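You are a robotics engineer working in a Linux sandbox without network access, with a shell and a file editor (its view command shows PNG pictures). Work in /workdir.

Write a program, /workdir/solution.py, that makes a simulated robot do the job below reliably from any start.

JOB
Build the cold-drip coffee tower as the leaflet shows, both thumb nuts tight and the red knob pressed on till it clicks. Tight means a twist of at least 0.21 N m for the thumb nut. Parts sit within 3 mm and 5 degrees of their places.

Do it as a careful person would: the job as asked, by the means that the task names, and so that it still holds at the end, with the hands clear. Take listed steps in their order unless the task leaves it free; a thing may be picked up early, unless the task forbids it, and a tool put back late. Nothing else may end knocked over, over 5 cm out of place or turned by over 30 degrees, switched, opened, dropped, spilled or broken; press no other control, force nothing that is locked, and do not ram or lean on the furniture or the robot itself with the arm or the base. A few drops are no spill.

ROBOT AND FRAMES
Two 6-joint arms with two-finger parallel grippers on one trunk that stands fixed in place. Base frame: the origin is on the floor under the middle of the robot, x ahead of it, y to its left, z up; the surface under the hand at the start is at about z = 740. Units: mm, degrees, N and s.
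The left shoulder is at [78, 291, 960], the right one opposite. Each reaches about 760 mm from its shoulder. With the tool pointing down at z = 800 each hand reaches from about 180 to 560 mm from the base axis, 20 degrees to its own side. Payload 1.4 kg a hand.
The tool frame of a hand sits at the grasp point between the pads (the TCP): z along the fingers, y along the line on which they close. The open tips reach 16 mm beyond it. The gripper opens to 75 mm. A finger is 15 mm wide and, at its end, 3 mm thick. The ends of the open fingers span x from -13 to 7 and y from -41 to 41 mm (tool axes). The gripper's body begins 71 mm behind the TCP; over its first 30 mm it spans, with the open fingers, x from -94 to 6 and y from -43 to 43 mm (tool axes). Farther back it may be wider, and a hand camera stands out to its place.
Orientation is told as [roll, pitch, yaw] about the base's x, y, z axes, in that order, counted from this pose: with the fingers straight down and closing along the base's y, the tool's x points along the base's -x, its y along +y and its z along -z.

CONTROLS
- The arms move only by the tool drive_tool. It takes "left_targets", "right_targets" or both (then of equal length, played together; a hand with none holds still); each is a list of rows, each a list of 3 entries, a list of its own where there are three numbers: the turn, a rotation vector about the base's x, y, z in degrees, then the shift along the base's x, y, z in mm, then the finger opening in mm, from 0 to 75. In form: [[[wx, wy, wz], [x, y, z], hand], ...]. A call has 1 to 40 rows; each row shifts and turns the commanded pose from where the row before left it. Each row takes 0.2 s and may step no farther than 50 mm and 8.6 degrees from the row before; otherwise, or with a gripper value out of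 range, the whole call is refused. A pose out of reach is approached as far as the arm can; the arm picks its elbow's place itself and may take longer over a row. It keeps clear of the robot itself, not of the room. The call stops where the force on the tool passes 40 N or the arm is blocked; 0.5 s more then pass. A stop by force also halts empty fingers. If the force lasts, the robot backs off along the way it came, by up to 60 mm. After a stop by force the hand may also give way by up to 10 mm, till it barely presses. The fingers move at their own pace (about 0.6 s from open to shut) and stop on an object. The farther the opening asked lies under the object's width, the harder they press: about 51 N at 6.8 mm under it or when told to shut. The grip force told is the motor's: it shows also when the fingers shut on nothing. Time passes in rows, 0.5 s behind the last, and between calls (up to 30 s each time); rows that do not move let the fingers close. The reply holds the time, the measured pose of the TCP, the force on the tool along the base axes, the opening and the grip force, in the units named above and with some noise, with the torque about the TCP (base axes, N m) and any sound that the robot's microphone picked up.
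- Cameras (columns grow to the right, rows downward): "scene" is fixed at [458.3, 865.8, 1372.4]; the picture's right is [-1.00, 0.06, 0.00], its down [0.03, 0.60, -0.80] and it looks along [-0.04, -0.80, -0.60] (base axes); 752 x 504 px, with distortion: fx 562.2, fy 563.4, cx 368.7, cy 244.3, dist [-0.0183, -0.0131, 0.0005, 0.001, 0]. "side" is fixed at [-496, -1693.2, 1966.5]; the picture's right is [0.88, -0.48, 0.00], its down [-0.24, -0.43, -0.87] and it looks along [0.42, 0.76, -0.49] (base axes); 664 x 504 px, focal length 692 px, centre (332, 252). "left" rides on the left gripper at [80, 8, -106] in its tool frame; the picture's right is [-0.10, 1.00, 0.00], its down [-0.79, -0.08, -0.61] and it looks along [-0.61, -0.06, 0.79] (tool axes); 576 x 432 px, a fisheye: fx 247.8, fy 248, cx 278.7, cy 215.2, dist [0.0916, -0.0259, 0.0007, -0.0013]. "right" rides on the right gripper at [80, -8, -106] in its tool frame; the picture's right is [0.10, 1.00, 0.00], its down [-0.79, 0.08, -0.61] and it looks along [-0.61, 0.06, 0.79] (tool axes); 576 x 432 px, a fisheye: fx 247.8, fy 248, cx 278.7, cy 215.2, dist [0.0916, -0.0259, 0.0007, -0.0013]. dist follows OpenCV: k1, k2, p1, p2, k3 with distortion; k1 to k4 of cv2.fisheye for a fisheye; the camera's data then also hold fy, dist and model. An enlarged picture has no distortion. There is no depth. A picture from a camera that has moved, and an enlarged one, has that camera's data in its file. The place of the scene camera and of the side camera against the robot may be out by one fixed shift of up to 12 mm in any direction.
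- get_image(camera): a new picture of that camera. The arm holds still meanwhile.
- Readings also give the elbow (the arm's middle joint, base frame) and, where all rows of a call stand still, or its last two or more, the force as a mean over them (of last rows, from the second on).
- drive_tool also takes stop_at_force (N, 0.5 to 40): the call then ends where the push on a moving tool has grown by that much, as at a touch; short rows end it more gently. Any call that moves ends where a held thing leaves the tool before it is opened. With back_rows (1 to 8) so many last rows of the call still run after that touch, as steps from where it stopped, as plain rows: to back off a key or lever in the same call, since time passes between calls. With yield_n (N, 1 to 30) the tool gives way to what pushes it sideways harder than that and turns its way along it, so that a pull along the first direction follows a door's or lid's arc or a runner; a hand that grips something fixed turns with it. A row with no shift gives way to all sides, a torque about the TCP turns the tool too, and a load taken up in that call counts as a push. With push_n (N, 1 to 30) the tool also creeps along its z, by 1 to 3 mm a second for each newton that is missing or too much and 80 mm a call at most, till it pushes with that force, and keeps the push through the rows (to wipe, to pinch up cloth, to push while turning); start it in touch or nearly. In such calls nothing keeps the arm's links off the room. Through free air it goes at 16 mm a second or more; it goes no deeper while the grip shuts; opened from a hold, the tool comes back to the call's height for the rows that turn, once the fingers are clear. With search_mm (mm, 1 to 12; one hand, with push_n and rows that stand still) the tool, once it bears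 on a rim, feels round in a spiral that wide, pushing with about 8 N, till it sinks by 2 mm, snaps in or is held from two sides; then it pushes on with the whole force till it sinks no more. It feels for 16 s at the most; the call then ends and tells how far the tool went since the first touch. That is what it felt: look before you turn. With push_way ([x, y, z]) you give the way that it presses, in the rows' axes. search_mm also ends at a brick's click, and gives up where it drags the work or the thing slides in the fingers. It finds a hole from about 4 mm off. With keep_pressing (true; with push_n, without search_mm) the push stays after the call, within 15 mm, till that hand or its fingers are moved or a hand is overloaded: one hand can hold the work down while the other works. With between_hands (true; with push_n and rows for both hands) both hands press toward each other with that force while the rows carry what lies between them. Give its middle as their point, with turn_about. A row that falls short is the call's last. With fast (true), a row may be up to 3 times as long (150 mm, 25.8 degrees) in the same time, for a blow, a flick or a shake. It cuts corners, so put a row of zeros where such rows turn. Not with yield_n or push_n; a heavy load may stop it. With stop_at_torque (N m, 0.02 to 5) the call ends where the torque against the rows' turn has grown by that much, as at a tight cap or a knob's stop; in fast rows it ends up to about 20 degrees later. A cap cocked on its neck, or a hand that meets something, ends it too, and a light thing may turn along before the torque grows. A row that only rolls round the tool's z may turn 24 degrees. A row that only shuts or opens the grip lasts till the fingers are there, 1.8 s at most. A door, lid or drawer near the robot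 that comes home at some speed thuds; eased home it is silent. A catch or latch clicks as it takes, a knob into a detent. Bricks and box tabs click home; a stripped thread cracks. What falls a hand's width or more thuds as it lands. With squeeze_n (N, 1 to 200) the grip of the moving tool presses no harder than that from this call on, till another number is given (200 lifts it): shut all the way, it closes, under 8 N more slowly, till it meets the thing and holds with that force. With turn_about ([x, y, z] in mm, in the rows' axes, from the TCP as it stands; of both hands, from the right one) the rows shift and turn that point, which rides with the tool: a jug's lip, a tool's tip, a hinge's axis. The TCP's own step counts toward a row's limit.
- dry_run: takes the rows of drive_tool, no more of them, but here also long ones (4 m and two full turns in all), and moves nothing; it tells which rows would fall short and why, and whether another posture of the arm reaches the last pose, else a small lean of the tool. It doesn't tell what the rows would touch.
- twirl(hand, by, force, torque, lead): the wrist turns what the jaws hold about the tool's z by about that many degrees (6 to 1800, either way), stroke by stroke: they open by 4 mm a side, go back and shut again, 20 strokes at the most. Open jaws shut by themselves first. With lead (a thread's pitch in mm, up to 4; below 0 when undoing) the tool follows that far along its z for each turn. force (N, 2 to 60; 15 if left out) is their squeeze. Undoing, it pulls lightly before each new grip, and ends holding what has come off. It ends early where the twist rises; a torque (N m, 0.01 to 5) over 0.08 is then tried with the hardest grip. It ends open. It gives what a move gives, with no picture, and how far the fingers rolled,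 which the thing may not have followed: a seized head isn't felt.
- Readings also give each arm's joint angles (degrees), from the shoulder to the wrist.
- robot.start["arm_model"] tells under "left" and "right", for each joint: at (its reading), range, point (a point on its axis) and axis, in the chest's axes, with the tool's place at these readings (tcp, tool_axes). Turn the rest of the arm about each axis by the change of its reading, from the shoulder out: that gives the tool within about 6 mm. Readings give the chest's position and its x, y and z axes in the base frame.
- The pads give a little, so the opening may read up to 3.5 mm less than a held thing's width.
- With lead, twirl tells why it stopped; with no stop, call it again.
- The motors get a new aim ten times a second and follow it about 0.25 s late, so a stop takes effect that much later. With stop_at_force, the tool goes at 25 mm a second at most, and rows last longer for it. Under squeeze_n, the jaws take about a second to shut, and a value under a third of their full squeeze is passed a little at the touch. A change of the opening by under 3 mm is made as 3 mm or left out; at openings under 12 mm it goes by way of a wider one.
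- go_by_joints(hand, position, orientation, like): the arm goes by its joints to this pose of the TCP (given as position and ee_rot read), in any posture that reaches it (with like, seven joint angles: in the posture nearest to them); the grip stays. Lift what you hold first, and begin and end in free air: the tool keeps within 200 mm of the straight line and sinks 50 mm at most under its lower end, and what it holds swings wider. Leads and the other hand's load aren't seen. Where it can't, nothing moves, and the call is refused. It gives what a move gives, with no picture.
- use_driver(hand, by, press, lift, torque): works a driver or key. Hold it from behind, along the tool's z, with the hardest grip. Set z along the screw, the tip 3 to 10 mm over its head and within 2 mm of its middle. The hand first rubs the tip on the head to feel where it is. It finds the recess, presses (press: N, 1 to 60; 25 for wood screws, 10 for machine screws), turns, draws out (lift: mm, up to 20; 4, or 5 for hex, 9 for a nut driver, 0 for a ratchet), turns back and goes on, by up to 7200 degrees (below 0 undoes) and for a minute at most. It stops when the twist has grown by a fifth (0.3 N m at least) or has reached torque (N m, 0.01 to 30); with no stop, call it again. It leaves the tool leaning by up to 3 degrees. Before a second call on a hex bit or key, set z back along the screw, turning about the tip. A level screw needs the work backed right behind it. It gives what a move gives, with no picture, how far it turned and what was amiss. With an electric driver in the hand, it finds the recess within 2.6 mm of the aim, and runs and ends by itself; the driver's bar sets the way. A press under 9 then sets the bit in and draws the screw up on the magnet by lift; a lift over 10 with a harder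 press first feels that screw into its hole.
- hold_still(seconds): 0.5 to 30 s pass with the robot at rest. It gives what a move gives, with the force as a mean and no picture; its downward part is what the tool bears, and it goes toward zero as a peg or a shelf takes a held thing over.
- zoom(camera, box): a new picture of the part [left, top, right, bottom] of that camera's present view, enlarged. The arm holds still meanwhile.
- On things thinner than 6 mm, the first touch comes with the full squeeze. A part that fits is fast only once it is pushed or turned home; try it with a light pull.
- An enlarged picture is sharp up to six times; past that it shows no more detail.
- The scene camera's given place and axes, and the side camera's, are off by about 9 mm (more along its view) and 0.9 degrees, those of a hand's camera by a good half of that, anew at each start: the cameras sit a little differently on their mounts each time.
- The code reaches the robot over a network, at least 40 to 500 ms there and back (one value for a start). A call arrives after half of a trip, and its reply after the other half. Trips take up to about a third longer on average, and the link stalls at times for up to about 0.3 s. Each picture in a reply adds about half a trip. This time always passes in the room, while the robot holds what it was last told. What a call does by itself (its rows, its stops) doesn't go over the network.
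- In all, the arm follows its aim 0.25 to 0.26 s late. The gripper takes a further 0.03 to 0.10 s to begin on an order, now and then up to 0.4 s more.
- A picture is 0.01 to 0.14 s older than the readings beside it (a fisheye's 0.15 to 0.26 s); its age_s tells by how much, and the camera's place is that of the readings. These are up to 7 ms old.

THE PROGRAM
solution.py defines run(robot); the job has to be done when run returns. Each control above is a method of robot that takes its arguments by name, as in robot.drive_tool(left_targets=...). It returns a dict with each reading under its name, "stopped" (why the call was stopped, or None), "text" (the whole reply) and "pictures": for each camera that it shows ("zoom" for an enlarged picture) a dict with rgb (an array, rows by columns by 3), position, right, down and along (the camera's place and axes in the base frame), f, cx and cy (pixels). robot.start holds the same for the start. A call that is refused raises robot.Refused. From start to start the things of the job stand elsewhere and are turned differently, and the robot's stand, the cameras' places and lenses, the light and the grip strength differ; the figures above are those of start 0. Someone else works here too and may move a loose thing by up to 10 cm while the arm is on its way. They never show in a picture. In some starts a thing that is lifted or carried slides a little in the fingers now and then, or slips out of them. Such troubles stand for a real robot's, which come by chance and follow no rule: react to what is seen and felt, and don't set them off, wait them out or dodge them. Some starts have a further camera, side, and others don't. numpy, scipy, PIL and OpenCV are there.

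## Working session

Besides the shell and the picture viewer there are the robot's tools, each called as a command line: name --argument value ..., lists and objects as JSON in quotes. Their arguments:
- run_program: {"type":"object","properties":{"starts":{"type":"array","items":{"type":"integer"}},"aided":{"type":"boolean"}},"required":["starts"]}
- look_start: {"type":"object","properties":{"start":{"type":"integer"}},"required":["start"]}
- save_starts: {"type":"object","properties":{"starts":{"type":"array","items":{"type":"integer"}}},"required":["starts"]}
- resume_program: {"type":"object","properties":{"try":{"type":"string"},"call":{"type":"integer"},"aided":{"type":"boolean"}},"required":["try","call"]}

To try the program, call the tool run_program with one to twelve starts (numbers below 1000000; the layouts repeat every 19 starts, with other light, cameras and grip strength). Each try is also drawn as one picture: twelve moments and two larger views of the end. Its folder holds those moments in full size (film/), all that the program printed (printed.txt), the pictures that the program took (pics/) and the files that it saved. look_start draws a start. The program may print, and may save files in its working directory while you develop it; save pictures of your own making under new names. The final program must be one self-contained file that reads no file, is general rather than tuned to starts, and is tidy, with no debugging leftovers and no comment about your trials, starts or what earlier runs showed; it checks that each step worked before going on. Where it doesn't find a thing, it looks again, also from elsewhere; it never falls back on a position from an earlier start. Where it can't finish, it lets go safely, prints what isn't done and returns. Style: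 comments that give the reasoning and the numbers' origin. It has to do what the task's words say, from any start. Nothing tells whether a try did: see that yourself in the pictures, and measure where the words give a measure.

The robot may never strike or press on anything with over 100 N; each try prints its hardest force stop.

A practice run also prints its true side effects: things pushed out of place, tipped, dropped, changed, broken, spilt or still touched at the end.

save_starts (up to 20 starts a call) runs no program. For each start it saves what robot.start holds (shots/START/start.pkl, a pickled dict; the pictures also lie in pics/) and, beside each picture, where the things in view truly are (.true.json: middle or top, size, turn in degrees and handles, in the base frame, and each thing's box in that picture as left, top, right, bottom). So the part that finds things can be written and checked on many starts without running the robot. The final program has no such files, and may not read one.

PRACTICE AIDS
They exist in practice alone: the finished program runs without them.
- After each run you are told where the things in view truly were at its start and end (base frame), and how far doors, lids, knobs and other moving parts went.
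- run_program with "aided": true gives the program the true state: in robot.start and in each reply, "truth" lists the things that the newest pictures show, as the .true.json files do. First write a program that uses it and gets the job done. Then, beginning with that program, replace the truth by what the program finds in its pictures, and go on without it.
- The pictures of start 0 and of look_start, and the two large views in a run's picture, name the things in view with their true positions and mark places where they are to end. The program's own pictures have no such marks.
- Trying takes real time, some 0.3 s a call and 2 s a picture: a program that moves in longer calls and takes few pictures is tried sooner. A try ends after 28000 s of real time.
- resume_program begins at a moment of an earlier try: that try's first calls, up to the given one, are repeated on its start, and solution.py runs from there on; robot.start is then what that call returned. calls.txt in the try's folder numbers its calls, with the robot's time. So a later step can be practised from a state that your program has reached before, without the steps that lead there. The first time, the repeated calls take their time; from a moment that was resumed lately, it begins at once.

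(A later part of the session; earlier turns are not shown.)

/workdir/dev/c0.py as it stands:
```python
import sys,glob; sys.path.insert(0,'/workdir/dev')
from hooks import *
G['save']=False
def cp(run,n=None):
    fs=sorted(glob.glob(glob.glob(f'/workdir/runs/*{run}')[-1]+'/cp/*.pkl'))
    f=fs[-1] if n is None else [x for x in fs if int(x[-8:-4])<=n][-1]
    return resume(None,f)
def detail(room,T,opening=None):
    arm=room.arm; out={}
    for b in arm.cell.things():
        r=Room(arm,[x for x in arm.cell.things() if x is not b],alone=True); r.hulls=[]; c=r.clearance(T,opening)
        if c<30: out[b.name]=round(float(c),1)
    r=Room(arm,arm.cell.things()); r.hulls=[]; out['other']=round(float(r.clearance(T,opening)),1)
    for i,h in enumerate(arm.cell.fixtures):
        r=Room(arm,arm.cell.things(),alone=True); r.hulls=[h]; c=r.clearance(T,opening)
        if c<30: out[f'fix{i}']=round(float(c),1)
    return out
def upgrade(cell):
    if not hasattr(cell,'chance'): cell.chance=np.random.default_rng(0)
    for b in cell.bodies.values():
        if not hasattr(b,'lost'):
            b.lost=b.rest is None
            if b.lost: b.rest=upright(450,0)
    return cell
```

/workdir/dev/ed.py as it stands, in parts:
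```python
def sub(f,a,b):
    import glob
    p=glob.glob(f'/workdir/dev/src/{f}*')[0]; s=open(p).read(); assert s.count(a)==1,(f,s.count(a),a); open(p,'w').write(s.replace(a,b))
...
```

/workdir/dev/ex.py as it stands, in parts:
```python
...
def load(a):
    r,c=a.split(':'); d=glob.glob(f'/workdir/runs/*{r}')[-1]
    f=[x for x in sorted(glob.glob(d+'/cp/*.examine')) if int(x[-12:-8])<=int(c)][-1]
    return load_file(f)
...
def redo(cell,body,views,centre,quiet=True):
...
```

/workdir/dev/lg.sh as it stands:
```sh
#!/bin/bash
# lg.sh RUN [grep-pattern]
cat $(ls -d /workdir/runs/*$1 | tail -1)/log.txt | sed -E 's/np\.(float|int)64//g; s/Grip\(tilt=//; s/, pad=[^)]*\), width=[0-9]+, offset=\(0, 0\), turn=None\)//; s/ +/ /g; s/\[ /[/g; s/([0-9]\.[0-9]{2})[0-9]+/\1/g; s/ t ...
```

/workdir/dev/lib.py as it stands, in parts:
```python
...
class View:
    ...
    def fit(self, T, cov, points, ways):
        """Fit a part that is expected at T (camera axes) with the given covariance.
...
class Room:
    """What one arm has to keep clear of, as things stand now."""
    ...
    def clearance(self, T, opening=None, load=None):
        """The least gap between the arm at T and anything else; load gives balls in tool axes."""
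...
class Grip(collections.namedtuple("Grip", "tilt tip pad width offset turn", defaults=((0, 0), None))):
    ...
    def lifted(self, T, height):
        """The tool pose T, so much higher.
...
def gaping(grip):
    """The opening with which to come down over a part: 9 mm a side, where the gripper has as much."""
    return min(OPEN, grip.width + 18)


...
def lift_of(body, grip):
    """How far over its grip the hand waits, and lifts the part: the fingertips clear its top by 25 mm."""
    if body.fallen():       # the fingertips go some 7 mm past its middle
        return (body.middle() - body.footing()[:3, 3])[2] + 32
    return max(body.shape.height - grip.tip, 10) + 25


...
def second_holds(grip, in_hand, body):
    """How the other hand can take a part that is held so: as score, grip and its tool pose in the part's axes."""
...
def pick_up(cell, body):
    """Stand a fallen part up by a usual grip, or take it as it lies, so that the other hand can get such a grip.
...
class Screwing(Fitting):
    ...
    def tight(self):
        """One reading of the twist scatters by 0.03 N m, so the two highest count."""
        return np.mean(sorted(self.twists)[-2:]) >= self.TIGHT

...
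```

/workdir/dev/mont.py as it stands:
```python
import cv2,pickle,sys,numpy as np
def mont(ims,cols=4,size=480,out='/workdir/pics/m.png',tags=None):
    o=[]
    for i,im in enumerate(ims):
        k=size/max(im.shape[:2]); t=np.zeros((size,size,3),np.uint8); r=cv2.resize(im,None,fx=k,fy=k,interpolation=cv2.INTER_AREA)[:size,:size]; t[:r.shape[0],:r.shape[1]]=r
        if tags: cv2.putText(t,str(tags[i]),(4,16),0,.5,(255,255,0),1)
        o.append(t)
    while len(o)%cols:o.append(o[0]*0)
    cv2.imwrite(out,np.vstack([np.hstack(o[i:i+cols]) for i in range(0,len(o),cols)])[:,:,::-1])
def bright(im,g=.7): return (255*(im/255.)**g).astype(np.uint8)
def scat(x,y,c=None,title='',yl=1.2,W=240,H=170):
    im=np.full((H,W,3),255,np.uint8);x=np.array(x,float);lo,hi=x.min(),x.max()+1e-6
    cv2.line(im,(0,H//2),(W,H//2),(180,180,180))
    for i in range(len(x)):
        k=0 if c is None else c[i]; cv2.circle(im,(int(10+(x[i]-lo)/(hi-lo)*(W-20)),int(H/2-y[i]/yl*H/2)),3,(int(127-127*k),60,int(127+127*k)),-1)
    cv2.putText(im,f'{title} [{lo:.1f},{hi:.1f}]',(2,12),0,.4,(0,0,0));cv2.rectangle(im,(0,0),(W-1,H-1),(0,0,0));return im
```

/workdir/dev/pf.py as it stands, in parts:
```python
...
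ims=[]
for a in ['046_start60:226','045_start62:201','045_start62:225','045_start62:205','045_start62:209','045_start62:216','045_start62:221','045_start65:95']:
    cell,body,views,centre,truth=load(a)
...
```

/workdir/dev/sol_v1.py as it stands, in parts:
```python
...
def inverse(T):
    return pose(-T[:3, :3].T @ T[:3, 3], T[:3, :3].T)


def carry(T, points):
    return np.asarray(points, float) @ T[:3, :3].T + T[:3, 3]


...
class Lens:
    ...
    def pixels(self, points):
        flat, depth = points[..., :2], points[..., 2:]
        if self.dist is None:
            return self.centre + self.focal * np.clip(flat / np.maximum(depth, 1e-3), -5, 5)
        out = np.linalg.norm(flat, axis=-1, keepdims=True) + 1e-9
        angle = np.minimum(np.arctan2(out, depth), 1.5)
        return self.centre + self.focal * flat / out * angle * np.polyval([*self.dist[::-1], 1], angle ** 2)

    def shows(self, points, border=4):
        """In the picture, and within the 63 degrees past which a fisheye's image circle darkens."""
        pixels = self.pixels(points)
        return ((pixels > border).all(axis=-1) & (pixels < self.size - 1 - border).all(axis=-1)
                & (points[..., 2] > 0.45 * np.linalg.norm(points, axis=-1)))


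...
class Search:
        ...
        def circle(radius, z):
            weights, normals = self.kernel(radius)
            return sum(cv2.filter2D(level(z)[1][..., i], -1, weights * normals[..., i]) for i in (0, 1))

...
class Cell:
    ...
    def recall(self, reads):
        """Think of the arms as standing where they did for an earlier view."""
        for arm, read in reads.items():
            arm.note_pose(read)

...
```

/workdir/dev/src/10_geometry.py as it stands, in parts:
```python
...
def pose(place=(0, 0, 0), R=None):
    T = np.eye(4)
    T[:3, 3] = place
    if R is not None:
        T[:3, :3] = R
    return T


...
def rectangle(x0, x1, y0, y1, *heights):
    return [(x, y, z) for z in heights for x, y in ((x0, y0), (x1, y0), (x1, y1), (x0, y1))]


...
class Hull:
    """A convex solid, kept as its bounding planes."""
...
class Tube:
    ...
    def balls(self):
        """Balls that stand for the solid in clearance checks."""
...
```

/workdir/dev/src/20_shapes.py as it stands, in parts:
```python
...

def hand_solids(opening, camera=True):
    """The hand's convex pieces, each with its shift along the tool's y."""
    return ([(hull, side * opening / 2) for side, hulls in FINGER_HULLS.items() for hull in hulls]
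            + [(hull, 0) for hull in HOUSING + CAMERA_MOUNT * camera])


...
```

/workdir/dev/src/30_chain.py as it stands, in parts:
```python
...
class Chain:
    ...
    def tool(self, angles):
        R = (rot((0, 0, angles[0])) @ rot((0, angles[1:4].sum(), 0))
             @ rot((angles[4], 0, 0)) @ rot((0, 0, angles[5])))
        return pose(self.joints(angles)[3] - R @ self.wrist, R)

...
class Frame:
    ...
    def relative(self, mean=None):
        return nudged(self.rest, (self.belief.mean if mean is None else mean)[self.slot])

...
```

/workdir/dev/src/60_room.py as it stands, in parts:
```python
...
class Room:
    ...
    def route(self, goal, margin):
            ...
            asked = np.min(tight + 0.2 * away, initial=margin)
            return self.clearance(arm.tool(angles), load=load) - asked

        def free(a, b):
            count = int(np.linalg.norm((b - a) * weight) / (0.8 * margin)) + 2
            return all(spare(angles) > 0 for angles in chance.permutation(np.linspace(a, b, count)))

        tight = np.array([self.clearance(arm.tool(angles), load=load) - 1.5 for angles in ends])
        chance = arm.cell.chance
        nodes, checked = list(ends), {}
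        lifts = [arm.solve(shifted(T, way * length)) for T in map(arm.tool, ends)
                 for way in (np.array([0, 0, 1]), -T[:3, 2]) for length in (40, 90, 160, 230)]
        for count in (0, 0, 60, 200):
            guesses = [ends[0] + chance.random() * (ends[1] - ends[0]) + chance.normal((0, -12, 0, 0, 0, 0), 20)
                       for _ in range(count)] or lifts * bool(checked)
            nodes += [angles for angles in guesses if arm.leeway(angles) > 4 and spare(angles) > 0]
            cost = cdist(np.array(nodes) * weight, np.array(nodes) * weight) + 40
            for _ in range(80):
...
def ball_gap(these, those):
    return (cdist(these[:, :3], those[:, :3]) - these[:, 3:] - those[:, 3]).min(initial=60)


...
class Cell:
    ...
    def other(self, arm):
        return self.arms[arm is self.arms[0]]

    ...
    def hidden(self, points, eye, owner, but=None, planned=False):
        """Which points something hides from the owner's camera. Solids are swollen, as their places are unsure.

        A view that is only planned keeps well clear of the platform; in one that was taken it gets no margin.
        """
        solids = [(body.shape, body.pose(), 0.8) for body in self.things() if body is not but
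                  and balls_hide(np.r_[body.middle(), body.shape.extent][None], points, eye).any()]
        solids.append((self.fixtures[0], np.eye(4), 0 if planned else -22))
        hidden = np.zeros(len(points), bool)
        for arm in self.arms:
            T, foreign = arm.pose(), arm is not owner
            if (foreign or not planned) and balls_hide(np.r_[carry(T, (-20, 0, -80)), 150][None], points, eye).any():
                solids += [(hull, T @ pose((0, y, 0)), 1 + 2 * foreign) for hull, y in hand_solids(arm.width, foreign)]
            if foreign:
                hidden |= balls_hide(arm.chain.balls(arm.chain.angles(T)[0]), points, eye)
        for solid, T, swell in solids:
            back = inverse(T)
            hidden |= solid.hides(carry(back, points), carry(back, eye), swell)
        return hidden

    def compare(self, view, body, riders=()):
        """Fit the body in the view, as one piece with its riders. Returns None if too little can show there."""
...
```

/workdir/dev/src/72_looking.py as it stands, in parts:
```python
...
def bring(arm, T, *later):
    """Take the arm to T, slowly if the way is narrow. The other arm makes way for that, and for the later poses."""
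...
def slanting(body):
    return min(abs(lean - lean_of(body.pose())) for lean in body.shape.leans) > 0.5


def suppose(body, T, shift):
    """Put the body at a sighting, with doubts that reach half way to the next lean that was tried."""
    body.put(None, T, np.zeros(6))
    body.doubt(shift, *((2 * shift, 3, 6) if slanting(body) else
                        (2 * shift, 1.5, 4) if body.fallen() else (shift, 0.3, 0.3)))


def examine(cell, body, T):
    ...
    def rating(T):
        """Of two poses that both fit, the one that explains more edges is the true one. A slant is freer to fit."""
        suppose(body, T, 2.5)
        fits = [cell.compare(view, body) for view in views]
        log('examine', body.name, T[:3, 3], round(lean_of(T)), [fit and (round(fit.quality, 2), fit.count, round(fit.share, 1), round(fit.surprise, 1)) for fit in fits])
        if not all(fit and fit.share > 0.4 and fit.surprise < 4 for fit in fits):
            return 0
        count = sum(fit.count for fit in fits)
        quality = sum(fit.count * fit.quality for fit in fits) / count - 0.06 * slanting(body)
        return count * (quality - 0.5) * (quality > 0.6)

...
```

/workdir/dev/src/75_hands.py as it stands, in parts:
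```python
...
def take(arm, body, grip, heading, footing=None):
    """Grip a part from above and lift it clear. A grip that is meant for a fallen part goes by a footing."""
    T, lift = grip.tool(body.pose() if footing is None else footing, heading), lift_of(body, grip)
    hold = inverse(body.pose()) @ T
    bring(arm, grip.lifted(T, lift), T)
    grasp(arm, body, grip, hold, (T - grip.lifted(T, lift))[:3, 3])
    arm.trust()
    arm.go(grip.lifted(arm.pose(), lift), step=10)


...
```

```bash
cd /workdir; cp dev/sol_v1.py solution.py; cd dev; for s in 68 69 70 71 72 73 74 75 204 205 206 207; do echo "== $s"; W=400 ./lg.sh 047_start$s "TROUBLE|DONE|found|STOPPED" | sed -E 's/ truth.*//; s/ r[0-9]+\]/]/' | cut -c1-110; done
```

```text
== 68
[62] found reservoir [337.45 -83.91 768.19] 90
[98] DONE reservoir [387.19 197.04 779. ]
[120] found nut 2 [297.14 5.98 746.84] 180
[158] STOPPED drive_tool stopped in row 6 (left hand): the force on the tool changed by as much as was asked; 
[161] DONE nut 2 [485.13 119.01 747. ]
[181] found cup [303.41 145.05 770.23] 59
[198] STOPPED drive_tool stopped in row 5 (left hand): the force on the tool changed by as much as was asked; 
[227] TROUBLE cup the cup is not where it was
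[233] found cup [334.22 163.45 767.26] 69
[252] DONE cup [382.77 200.41 773. ]
[297] found knob [221.7 -134.15 747.18] 180
[337] DONE knob [438.96 138.55 747. ]
[361] found short 1 [498.3 318.34 748.3 ] 91
[399] STOPPED drive_tool stopped in row 6 (right hand): the force on the tool changed by as much as was asked;
[402] DONE short 1 [420.26 -121.22 775. ]
== 69
[60] found knob [357.3 -12.21 747.05] 0
[60] DONE knob [357.3 -12.21 747.05]
[81] found lid [336.67 42.33 748.57] 0
[81] DONE lid [336.67 42.33 748.57]
[100] found collar [435.87 123.64 748.63] 0
[100] DONE collar [435.87 123.64 748.63]
[159] TROUBLE disc test limit
[222] TROUBLE disc test limit
[222] TROUBLE disc GIVEN UP
[300] TROUBLE nut 1 test limit
[361] TROUBLE nut 1 test limit
[361] TROUBLE nut 1 GIVEN UP
== 70
[64] found knob [407.15 -95.78 747.05] 0
[64] DONE knob [407.15 -95.78 747.05]
[87] found carafe [371.82 28.66 768.54] 91
[106] DONE carafe [380.46 58.4 777. ]
[126] found lid [356.42 263.92 748.53] 0
[126] DONE lid [356.42 263.92 748.53]
[126] TROUBLE shelf 2 drop no plan
[148] found short 2 [318.13 188.25 748.12] 91
[190] DONE short 2 [445.58 -157.77 775. ]
== 71
[61] found long 1 [414.22 70.86 748.93] 90
[124] DONE long 1 [461.35 -159.26 790. ]
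[134] STOPPED drive_tool stopped in row 6 (right hand): the held thing left the tool; the commanded pose is no
[134] TROUBLE disc drop the disc slipped out of the fingers
[140] found disc [229.77 -221.74 748.53] 0
[140] DONE disc [229.77 -221.74 748.53]
[162] found carafe [361.63 -82.56 767.79] 90
[194] STOPPED drive_tool stopped in row 5 (left hand): the force on the tool changed by as much as was asked; 
[197] DONE carafe [437.01 80.62 777. ]
[219] found short 1 [322.63 249.46 760.05] 90
[255] STOPPED drive_tool stopped in row 6 (right hand): the force on the tool changed by as much as was asked;
[258] DONE short 1 [402.17 -117.42 775. ]
[326] found shelf 2 [172.57 -93.04 759.13] 42
[345] STOPPED drive_tool stopped in row 6 (right hand): the force on the tool changed by as much as was asked;
[348] TROUBLE shelf 2 room made
[364] STOPPED drive_tool stopped in row 6 (right hand): the force on the tool changed by as much as was asked;
[367] TROUBLE shelf 2 room made
[367] TROUBLE shelf 2 GIVEN UP
== 72
[61] found nut 2 [270.75 120.41 747.15] 180
[99] STOPPED drive_tool stopped in row 6 (left hand): the force on the tool changed by as much as was asked; t
[102] DONE nut 2 [482.6 36.28 747. ]
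[122] found short 2 [448.19 28.32 756.07] 103
[157] STOPPED drive_tool stopped in row 6 (left hand): the force on the tool changed by as much as was asked; 
[160] DONE short 2 [456.48 80.52 775. ]
[165] TROUBLE carafe drop the carafe is not where it was
[173] found carafe [212.13 13.43 767.01] 90
[207] STOPPED drive_tool stopped in row 6 (left hand): the force on the tool changed by as much as was asked; 
[210] DONE carafe [576.92 82.42 777. ]
[232] found nut 1 [493.05 39.45 747.02] 0
[232] DONE nut 1 [493.05 39.45 747.02]
[253] found short 1 [401.76 354.91 749.02] 89
[288] STOPPED drive_tool stopped in row 6 (right hand): the force on the tool changed by as much as was asked;
[291] DONE short 1 [444.13 -139.42 775. ]
== 73
[63] found nut 2 [576.41 -97.15 747.24] 180
[97] DONE nut 2 [422.62 219.76 747. ]
[117] found reservoir [314.82 -14.02 771.1 ] 58
[140] DONE reservoir [362.86 -61.08 779. ]
[162] found lid [365.91 135.88 757.92] 157
[199] DONE lid [342.94 -239.14 748.5 ]
[248] found nut 1 [592.5 169.13 754.88] 90
[266] STOPPED drive_tool stopped in row 6 (left hand): the force on the tool changed by as much as was asked; 
[269] TROUBLE nut 1 the nut is out of reach
[269] TROUBLE nut 1 the nut is out of reach
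[269] TROUBLE nut 1 GIVEN UP
== 74
[63] found nut 2 [438.27 -20.5 747.01] 0
[63] DONE nut 2 [438.27 -20.5 747.01]
[85] found long 2 [511.23 7.28 748.19] 91
[130] DONE long 2 [422.6 217.66 790. ]
[163] found reservoir [359.88 116.08 768.42] 90
[197] STOPPED drive_tool stopped in row 6 (right hand): the force on the tool changed by as much as was asked;
[200] DONE reservoir [426.94 -300.07 779.01]
[226] found carafe [552.1 -10.42 768.51] 91
[265] STOPPED drive_tool stopped in row 5 (right hand): the force on the tool changed by as much as was asked;
[268] DONE carafe [295.98 -125.28 777. ]
[290] found knob [358.36 153.25 747.55] 180
[295] TROUBLE knob the knob is not where it was
[301] found knob [395.16 231.59 747.88] 180
[332] STOPPED drive_tool stopped in row 5 (right hand): the force on the tool changed by as much as was asked;
[335] DONE knob [319.36 -40.2 747. ]
== 75
[62] found short 2 [547.08 230.1 748.46] 91
[99] STOPPED drive_tool stopped in row 5 (right hand): the force on the tool changed by as much as was asked; 
[102] DONE short 2 [420.82 -139.41 775. ]
[124] found nut 1 [364.57 283.98 747.06] 0
[124] DONE nut 1 [364.57 283.98 747.06]
[145] found short 1 [560.95 247.59 748.7 ] 91
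[177] STOPPED drive_tool stopped in row 6 (right hand): the force on the tool changed by as much as was asked;
[180] DONE short 1 [420.83 -199.42 775. ]
[200] found shelf 2 [395.79 190.24 746.01] 0
[200] DONE shelf 2 [395.79 190.24 746.01]
[235] found carafe [547.44 102.09 767.88] 90
[257] DONE carafe [581.28 56.95 777. ]
== 204
[61] found lid [480.33 -235.91 748.79] 180
[95] STOPPED drive_tool stopped in row 5 (left hand): the force on the tool changed by as much as was asked; t
[98] DONE lid [460.12 -41.59 748.5 ]
[120] found nut 1 [371.38 -48.46 747.03] 0
[120] DONE nut 1 [371.38 -48.46 747.03]
[143] found collar [384.97 335.95 756.84] 22
[159] STOPPED drive_tool stopped in row 5 (left hand): the force on the tool changed by as much as was asked; 
[162] DONE collar [464.47 382.31 748.5 ]
[183] found disc [225.89 -52.88 748.27] 179
[221] STOPPED drive_tool stopped in row 6 (left hand): the force on the tool changed by as much as was asked; 
[224] DONE disc [278.45 -63.18 748.5 ]
[245] found knob [419.37 -371.21 752.32] 90
[261] STOPPED drive_tool stopped in row 6 (right hand): the force on the tool changed by as much as was asked;
[295] STOPPED drive_tool stopped in row 6 (left hand): the force on the tool changed by as much as was asked; 
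[298] DONE knob [422.28 118.79 747. ]
== 205
[86] found knob [187.23 -98.15 747. ] 180
[93] TROUBLE knob the fingers did not get round the carafe
[99] found carafe [214.12 -23.85 776.95] 0
[107] TROUBLE knob the fingers did not get round the carafe
[107] TROUBLE knob GIVEN UP
== 206
[64] found knob [353.34 -125.35 752.67] 84
[93] TROUBLE knob the fingers did not close well on the knob
[94] TROUBLE knob the hands find no way to pass the knob
[94] TROUBLE knob GIVEN UP
== 207
[59] found disc [487.62 98.8 748.58] 0
[59] DONE disc [487.62 98.8 748.58]
[80] found collar [508.31 -95.8 759.96] 155
[117] DONE collar [465.04 260.11 748.5 ]
[174] found carafe [349.82 4.03 768.06] 91
[196] DONE carafe [303.46 -21.58 777. ]
[218] found nut 1 [424.55 -137.72 766.09] 169
[219] STOPPED drive_tool stopped in row 18 (right hand): the force on the tool passed its limit at 43 N (the r
[219] TROUBLE nut 1 the right arm was stopped on its way: stopped in row 18 (right hand): the force on the too
[220] STOPPED drive_tool stopped in row 15 (right hand): the force on the tool passed its limit at 43 N (the r
[220] TROUBLE nut 1 the right arm was stopped on its way: stopped in row 15 (right hand): the force on the too
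[220] TROUBLE nut 1 GIVEN UP
```

```bash
cd /workdir/dev; W=230 ./lg.sh 047_start207 "." | awk -F'[][ ]' '$2>=196' | grep -v examine | head -40; echo; W=230 ./lg.sh 047_start205 "." | awk -F'[][ ]' '$2>=84' | grep -v examine | head -50; cat sv.py
```

```text
[196 r583] v 75 L carafe ok q0.65 s1.5 n703 d[-0.9 1.1 0.1] [-0.2 0.2 0.1]
[196 r583] v 75 L carafe ok q0.65 s1.4 n703 d[-0.9 1. 0.1] [-0.3 0.2 0. ]
[196 r583] v 75 L carafe ok q0.67 s0.6 n703 d[-0.2 -0.4 -0. ] [-0.1 0.1 0. ]
[196 r583] DONE carafe [303.46 -21.58 777. ] truth [([298.0, -20.0, 777.0], -73.0, 0)] base [([437.0, -130.0, 852.0], -90.0, 0)]
[199 r588] v 76 L nut 1 ok q0.94 s0.5 n173 d[-0.6 1.1 0.3] [0.1 0.1 0. ]
[202 r591] v 77 L nut 1 ok q0.97 s0.7 n173 d[0.3 -0.7 0.1] [0. 0. -0.1]
[203 r591] take miss [0.28 -0.51 -7.93]
[204 r592] take miss [1.65 -0.33 0.43]
[205 r592] take miss [-1.25 -0.14 0.76]
[207 r594] closed 26.4 [0.39 0.06 -0.74 -0.12 -0.82 -0.13]
[209 r606] dropping nut 1 [345.84 -125.1 916.68] 68.14 38.35
[210 r607] SOUND heard thud
[211 r608] CP nut 1
[214 r614] sighting nut 1 [424. -134.92 758. ] 0 0.29
[218 r627] v 79 R nut 1 ok q0.81 s2.8 n194 d[-0.9 -0.9 -1.5] [5.7 9.1 -0.2]
[218 r627] v 80 R nut 1 ok q0.79 s0.7 n175 d[-0.3 0.1 -0.6] [-0.4 0.2 2.7]
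[218 r627] found nut 1 [424.55 -137.72 766.09] 169 truth [([288.0, -98.0, 747.0], 127.0, 0)] base [([437.0, -130.0, 852.0], -90.0, 0)]
[218 r631] pick up nut 1 right 20, tip=1 0 0 0
[219 r635] STOPPED drive_tool stopped in row 18 (right hand): the force on the tool passed its limit at 43 N (the readings are from after the stop); the commanded pose is now the measured one
[219 r635] TROUBLE nut 1 the right arm was stopped on its way: stopped in row 18 (right hand): the force on the tool passed its limit at 43 N (the readings are from after the stop); the commanded pose is now the measured one truth
[219 r635] CP nut 1
[219 r637] pick up nut 1 right 20, tip=1 0 0 0
[220 r640] STOPPED drive_tool stopped in row 15 (right hand): the force on the tool passed its limit at 43 N (the readings are from after the stop); the commanded pose is now the measured one
[220 r640] TROUBLE nut 1 the right arm was stopped on its way: stopped in row 15 (right hand): the force on the tool passed its limit at 43 N (the readings are from after the stop); the commanded pose is now the measured one truth
[220 r640] TROUBLE nut 1 GIVEN UP truth [([288.0, -98.0, 747.0], 127.0, 0)] base [([440.0, -123.0, 857.0], -90.0, 4)]
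[220 r640] USAGE cpu 157 MB 330

[86 r170] v 49 R knob ok q0.89 s0.3 n169 d[-1.3 -0.1 -0.1] [-0.2 0.1 -0.2]
[86 r170] v 50 R knob ok q0.87 s2.5 n168 d[1.1 -0. -0.1] [0. 0.1 -0.7]
[86 r170] found knob [187.23 -98.15 747. ] 180 truth [] base [([365.0, 100.0, 852.0], -98.0, 0)]
[86 r186] relocate carafe [214.87 -24.27] [480. -160.] 0.0 23.89 right (15, tip=60, 0, 15)
[89 r193] v 51 R carafe ok q0.55 s0.8 n671 d[-1.1 0. -0.4] [-0.1 -0.2 0. ]
[89 r193] v 51 R carafe BAD q0.25 s2.4 n671 d[12.2 1.2 1.6] [0.3 -0.5 -12.2]
[91 r195] v 52 R carafe BAD q0.29 s0.2 n511 d[-0.1 -0.2 -0. ] [-0. 0. 0.]
[91 r195] v 52 R carafe BAD q0.18 s2.9 n511 d[28.2 -5.1 0.2] [0. -0. 0.1]
[93 r196] TROUBLE knob the fingers did not get round the carafe truth [] base [([365.0, 100.0, 852.0], -98.0, 0)]
[93 r196] CP knob
[95 r203] sighting carafe [212.23 -24.87 740. ] 0 0.41
[99 r218] v 54 R carafe ok q0.80 s1.2 n518 d[0.5 0.4 0.2] [0.5 0.1 0. ]
[99 r218] v 55 R carafe ok q0.81 s1.2 n515 d[-0.2 0.3 0.1] [0. 0. -0.1]
[99 r218] found carafe [214.12 -23.85 776.95] 0 truth [([211.0, -25.0, 777.0], 166.0, 0)] base [([365.0, 100.0, 852.0], -98.0, 0)]
[99 r230] relocate carafe [214.08 -23.67] [480. -160.] 0.0 23.50 right (15, tip=60, 0, 15)
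[102 r239] v 56 R carafe ok q0.56 s1.0 n665 d[-0.5 -0.8 -0. ] [-0.3 -0.2 0. ]
[102 r239] v 56 R carafe ok q0.56 s0.9 n665 d[-0.5 -0.8 -0. ] [-0.3 -0.2 -0.1]
[102 r239] v 56 R carafe ok q0.57 s0.4 n662 d[0.1 -0.1 -0. ] [-0.1 -0.1 0. ]
[105 r242] v 57 R carafe ok q0.30 s0.3 n504 d[-0.2 -0.1 0.2] [-0. -0. 0.]
[105 r242] v 57 R carafe BAD q0.11 s6.7 n504 d[61.4 -26.2 0.6] [0.1 -0. 0.2]
[107 r243] TROUBLE knob the fingers did not get round the carafe truth [] base [([365.0, 100.0, 852.0], -98.0, 0)]
[107 r243] TROUBLE knob GIVEN UP truth [] base [([365.0, 100.0, 852.0], -98.0, 0)]
[107 r243] USAGE cpu 67 MB 331
#!/usr/bin/env python3
"""sv.py RUN n1 n2 ... | a-b : montage of overlay views"""
import sys,glob; sys.path.insert(0,'/workdir/dev')
from mont import *
run=glob.glob(f'/workdir/runs/*{sys.argv[1]}')[-1]; ns=[]
for a in sys.argv[2:]:
    ns+=list(range(int(a.split('-')[0]),int(a.split('-')[1])+1)) if '-' in a else [int(a)]
ims=[cv2.imread(f'{run}/v/{n:03d}.jpg') for n in ns]; ims=[i[:,:,::-1] for i in ims if i is not None]
cols=min(len(ims),3 if len(ims)<=6 else 4); mont(ims,cols=cols,size=576 if cols<=3 else 440)
```

View /workdir/runs/047_start207/film.png

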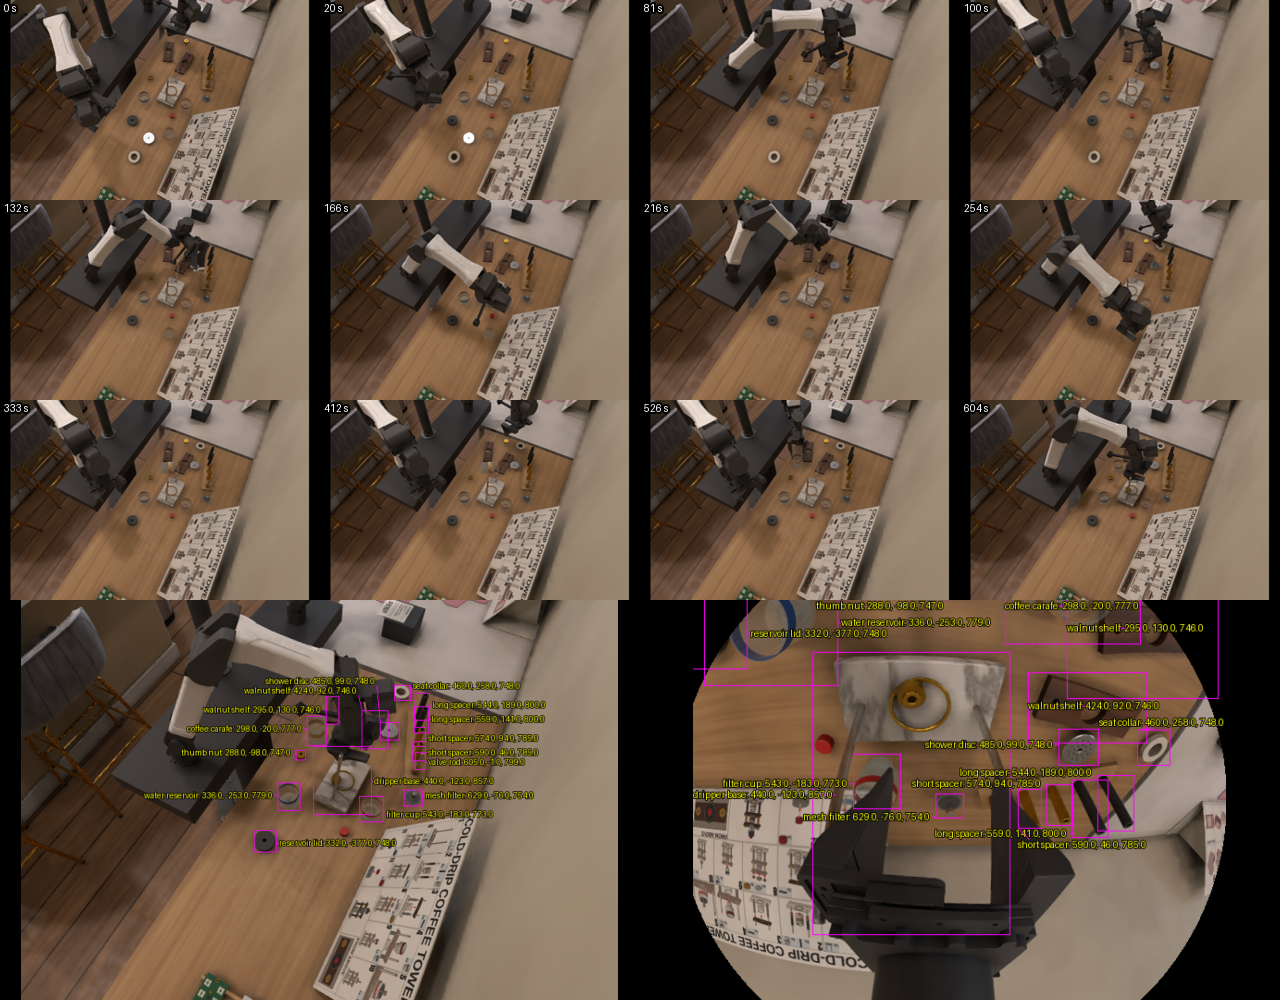

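```bash
cd /workdir/dev; cat > q21.py <<'E'
from ex import *
G['verbose']=0
class Did(Exception): pass
def fake_take(arm,body,grip,heading,footing=None):
    T, lift = grip.tool(body.pose() if footing is None else footing, heading), lift_of(body, grip)
    W=grip.lifted(T,lift); room=Room(arm)
    print(arm.side,arm.opening,grip.tilt,heading,W[:3,3],[(o,round(room.clearance(W,o),1)) for o in (75,60,gaping(grip))],'low',round(Room(arm,[body]).clearance(grip.lifted(T,4),gaping(grip)),1))
    raise Did()
lib.take=fake_take; lib.log=lambda *a:None
cell,body,views,centre,truth=load('047_start207:218'); redo(cell,body,views,centre)
try: pick_up(cell,body)
except Did: pass
E
python3 q21.py; python3 sv.py 047_start205 51 52 54 55 56 57
```

```text
right 68 20 0 [ 423.71 -136.67  816.29] [(75, -6.0), (60, 1.5), (46, 8.5)] low 4.2
```

View /workdir/pics/m.png

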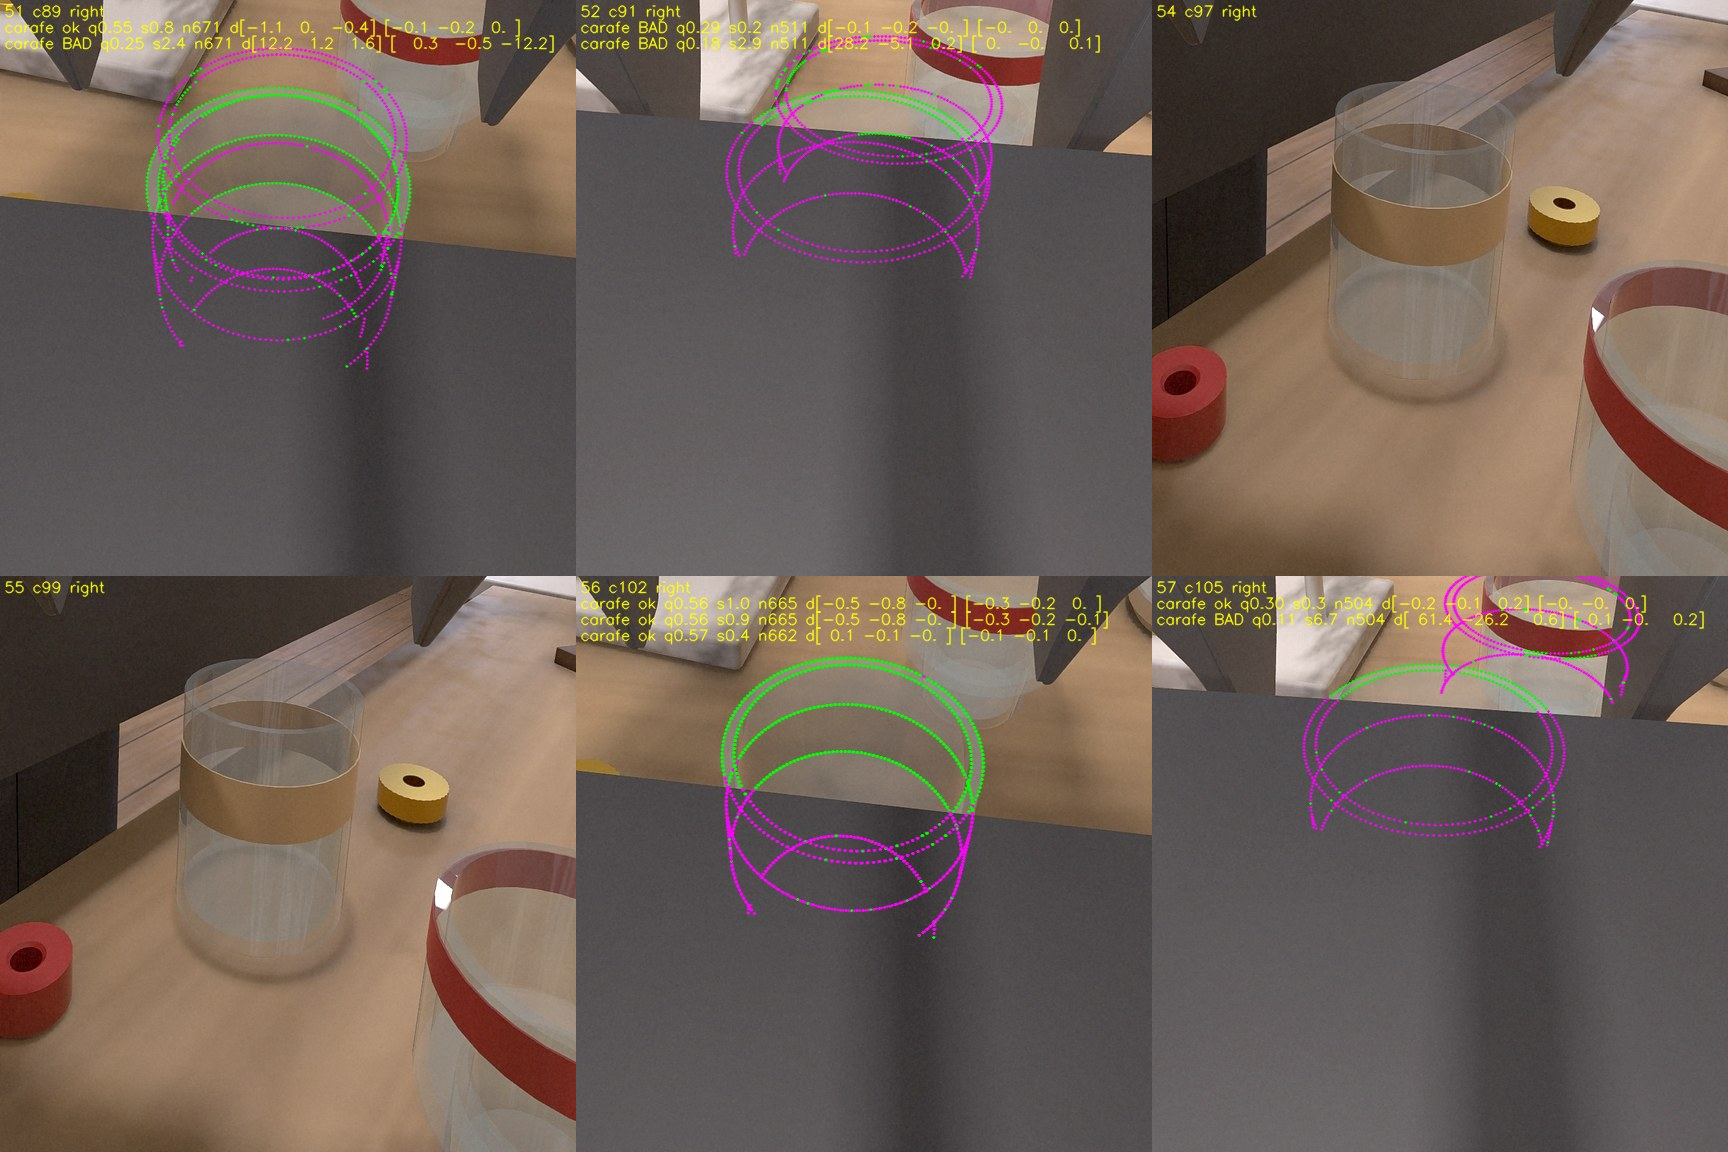

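```bash
cd /workdir/dev; grep -n "fixtures\[0\]" sol_v1.py; cat > q22.py <<'E'
from ex import *
G['verbose']=0; ims=[]
for a in ['045_start62:225','045_start65:95','047_start205:99','047_start205:86','047_start71:326','047_start204:183']:
    cell,body,views,centre,truth=load(a)
    for v in views:
        cell.recall(v.reads); im=(255*(v.rgb/255.)**.6).astype(np.uint8)[...,::-1].copy(); back=inverse(v.camera.pose())
        for (x,z),c in (((160,860),(0,255,0)),((155,848),(0,0,255)),((160,820),(255,255,0)),((177,870),(0,255,255))):
            P=carry(back,[(x,y,z) for y in range(-450,451,3)]); P=P[v.lens.shows(P)]
            for p in v.lens.pixels(P): cv2.circle(im,p.astype(int),3,c,-1)
        im=cv2.resize(im[::-1,::-1],(330,330),interpolation=cv2.INTER_AREA); cv2.putText(im,a[-8:]+str(v.camera.pose()[:3,3].round()),(3,14),0,.5,(0,255,255),1,cv2.LINE_AA); ims.append(im)
C=4; ims+=[np.zeros_like(ims[0])]*(-len(ims)%C)
cv2.imwrite('/workdir/pics/m.png',np.vstack([np.hstack(ims[i:i+C]) for i in range(0,len(ims),C)]))
E
python3 q22.py
```

```text
1295:        solids.append((self.fixtures[0], np.eye(4), -10))
```

View /workdir/pics/m.png

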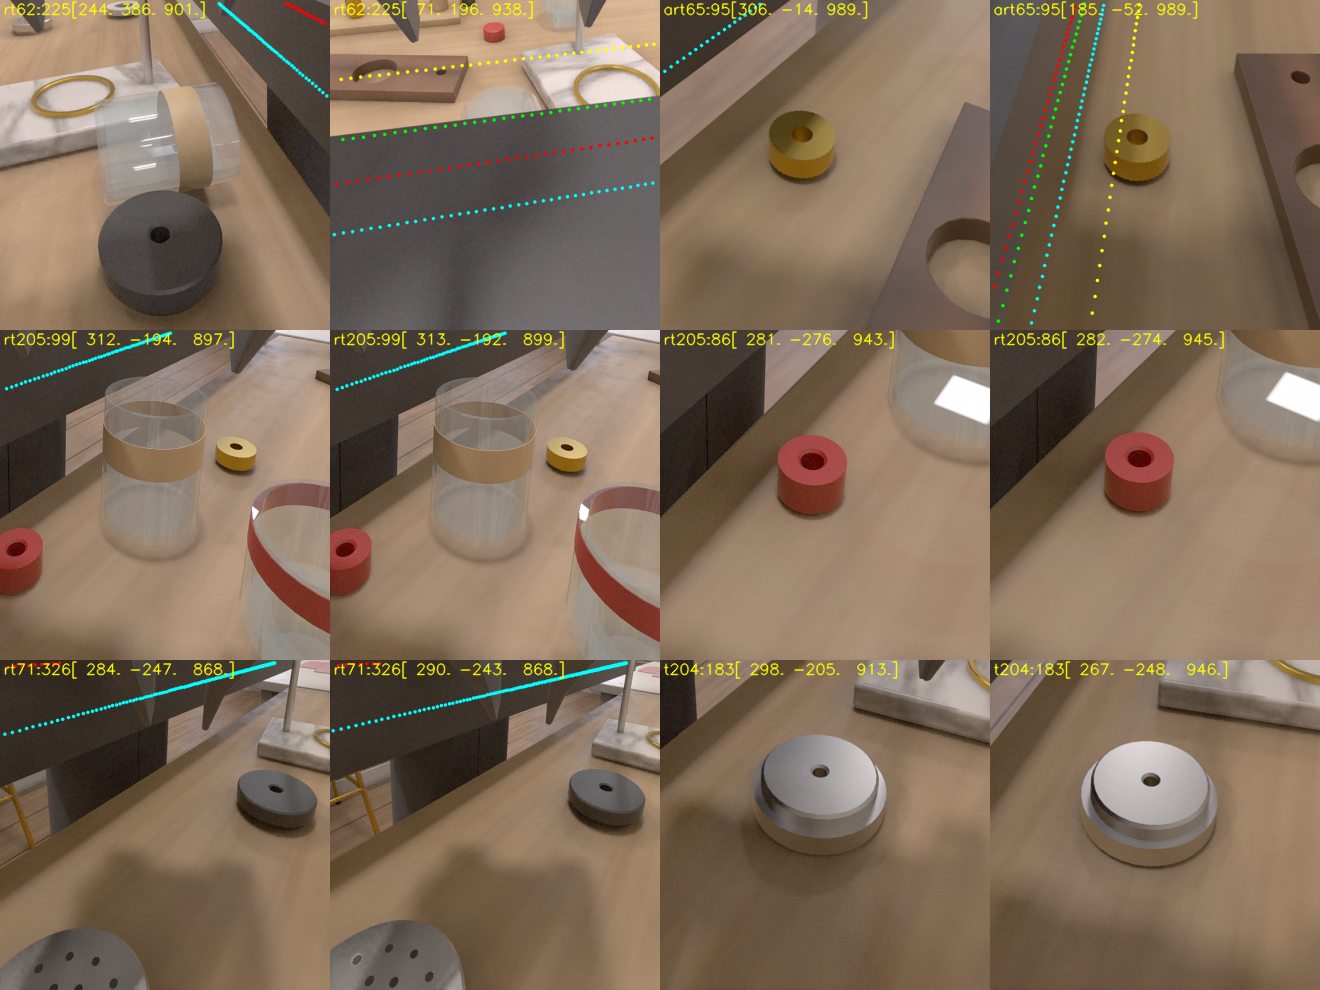

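```bash
cd /workdir/dev; cat > /tmp/e.py <<'E'
from ed import *
sub('60_room.py','''        A view that is only planned keeps well clear of the platform; in one that was taken it gets no margin.
''','''        A view that is only planned keeps well clear of the platform.
''')
sub('60_room.py','''        solids.append((self.fixtures[0], np.eye(4), 0 if planned else -22))
''','''        solids.append((PLATFORM, np.eye(4), 14 if planned else 2))
''')
sub('20_shapes.py','''

def hand_solids(''','''PLATFORM = Hull(rectangle(-110, 160, -440, 440, 780, 860))      # what the arms stand on, in the base frame


def hand_solids(''')
sub('75_hands.py','''    bring(arm, grip.lifted(T, lift), T)
''','''    arm.opening = min(arm.opening, gaping(grip))        # the room at the part was rated for no wider a hand
    bring(arm, grip.lifted(T, lift), T)
''')
sub('60_room.py','''        chance = arm.cell.chance
''','''        if tight[1] < -1.5:
            return None
        chance = arm.cell.chance
''')
sub('72_looking.py','''        suppose(body, T, 2.5)
        fits = [cell.compare(view, body) for view in views]
''','''        suppose(body, T, 2.5)
        if slanting(body) and all(ball_gap(body.balls(), other.balls()) > 10 for other in others):
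            return 0
        fits = [cell.compare(view, body) for view in views]
''')
sub('72_looking.py','''        """Of two poses that both fit, the one that explains more edges is the true one. A slant is freer to fit."""
''','''        """Of two poses that both fit, the one that explains more edges is the true one.

        A slant needs something to lean on, and has to fit better, as it is freer.
        """
''')
E
PYTHONPATH=. python3 /tmp/e.py; sed -n '/^FINGER_HULLS/,/^def hand_solids/p' src/20_shapes.py; python3 build.py; python3 ex.py -q 047_start71:326 047_start72:122 047_start73:162 047_start204:143 047_start207:80 046_start65:64 046_start63:59 | cut -c1-160; W=230 ./lg.sh 047_start206 "." | awk -F'[][ ]' '$2>=64' | grep -v examine | head -50
```

```text
FINGER_HULLS = {side: [Hull([corner for z, back, thick in rows
                             for corner in rectangle(back, 6, 0, side * thick, z)])
                       for rows in (FINGER[:3], FINGER[2:5], FINGER[4:])] for side in (1, -1)}
PLATFORM = Hull(rectangle(-110, 160, -440, 440, 780, 860))      # what the arms stand on, in the base frame


def hand_solids(opening, camera=True):
047_start71:326 shelf 2 [193. -74. 746.] [([392.0, 236.0, 746.0], 0), ([473.0, 154.0, 778.0], 107)]
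  -> False [167.5 -44.  746. ] 0 4.4
047_start72:122 short 2 [446.21  31.98 749.  ] [([446.0, 27.0, 756.0], 77), ([492.0, 275.0, 785.0], 0)]
  -> True [450.16  29.31 753.61] 76 3.0
047_start73:162 lid [367.96 138.45 748.5 ] [([366.0, 139.0, 758.0], 157)]
  -> True [366.91 137.46 757.92] 157 5.8
047_start204:143 collar [381.53 336.08 748.5 ] [([383.0, 332.0, 755.0], 22)]
  -> True [384.97 335.95 756.84] 22 5.8
047_start207:80 collar [513.11 -96.69 768.  ] [([504.0, -97.0, 759.0], 154)]
  -> True [508.31 -95.8  759.96] 155 6.1
046_start65:64 shelf 2 [372.19  70.07 746.  ] [([378.0, 69.0, 757.0], 23), ([277.0, 180.0, 746.0], 0)]
  -> True [369.95  70.19 756.34] 23 4.7
046_start63:59 shelf 1 [489.4  201.88 746.  ] [([481.0, 293.0, 746.0], 0), ([474.0, 212.0, 758.0], 6)]
  -> True [483.94 201.41 758.81] 6 5.5
[64 r330] v 39 R knob ok q0.85 s1.8 n179 d[0.1 0.3 -0.4] [-5.6 -5.5 -0. ]
[64 r331] v 40 R knob ok q0.83 s0.4 n189 d[-0.2 0.1 0.4] [-0.1 -0.2 0.3]
[64 r331] found knob [353.34 -125.35 752.67] 84 truth [] base [([431.0, 72.0, 852.0], -96.0, 0)]
[64 r335] pick up knob left 42, tip=5.0, pad=(1.5, 0, 12), width=24, offset=(0, 0), turn=0) -61.13 0 0
[68 r343] v 41 L knob ok q0.85 s0.9 n163 d[1. 2.3 -2.8] [-0.1 0.3 0.1]
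[71 r346] v 42 L knob ok q0.88 s2.9 n160 d[0.2 3.1 -0.5] [-0. 0. -0.4]
[73 r347] take miss [-0.57 -0.33 -8.37]
[74 r348] take miss [0.38 -0.12 -0.02]
[75 r349] closed 22.6 [-0.18 0.27 0.22 -0.15 -0.42 0.19]
[76 r353] meeting [453.72 -182.09 898.22] [-47.67 47.13 89.36 -44.83 11.86 -8.47] 35, tip=3 [-3.15 36.47 70.68 67.16 -49.45 -9.14]
[78 r357] v 43 L knob ok q0.91 s1.0 n120 d[-0. -0.1 -2.6] [-0.1 1.3 -0. ]
[82 r363] v 44 R knob ok q0.93 s0.9 n78 d[1.5 -3.4 -0.7] [-0.2 0.5 -0.6]
[84 r366] v 45 R knob ok q0.94 s1.3 n73 d[-0.1 2.3 0.2] [-0.5 0. 0.2]
[87 r369] take miss [2.44 11.41 -13.75]
[88 r371] take miss [1.23 9.83 -13.06]
[89 r372] take miss [1.11 8.75 -12.71]
[91 r376] closed 0.0 [0.6 -4.48 13.81 -8.13 -0.05 1.8 ]
[93 r378] TROUBLE knob the fingers did not close well on the knob truth [] base [([431.0, 72.0, 852.0], -96.0, 0)]
[93 r378] CP knob
[94 r384] TROUBLE knob the hands find no way to pass the knob truth [] base [([431.0, 72.0, 852.0], -96.0, 0)]
[94 r384] TROUBLE knob GIVEN UP truth [] base [([431.0, 72.0, 852.0], -96.0, 0)]
[94 r384] USAGE cpu 41 MB 334
```

```bash
cd /workdir/dev; python3 sv.py 047_start206 39 40 42 43 44 45; sed -n 76,95p ../runs/047_start206/calls.txt | cut -c1-220; cat > q23.py <<'E'
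from c0 import *
cell,tag,_=cp('047_start206',93); giver=[a for a in cell.arms if a.held][0]; body=giver.held; taker=cell.other(giver)
print(giver.grip,body.relative(),len(second_holds(giver.grip,body.relative(),body)))
E
python3 q23.py
```

```text
76 140.8 s drive_tool
77 145.3 s drive_tool
78 145.4 s zoom
79 147.1 s drive_tool
80 151.2 s drive_tool
81 152.4 s drive_tool
82 152.6 s zoom
83 156.0 s drive_tool
84 156.2 s zoom
85 157.6 s drive_tool
86 158.8 s drive_tool
87 160.1 s drive_tool
88 162.5 s drive_tool
89 164.9 s drive_tool
90 167.2 s drive_tool
91 169.2 s drive_tool
92 170.7 s drive_tool
93 172.7 s drive_tool
94 176.8 s drive_tool
Grip(tilt=42, tip=5.0, pad=(1.5, 0, 12), width=24, offset=(0, 0), turn=0) [[ 0.68  0.   -0.73  7.22]
 [-0.    1.    0.   -0.13]
 [ 0.73 -0.    0.68  5.57]
 [ 0.    0.    0.    1.  ]] 0
```

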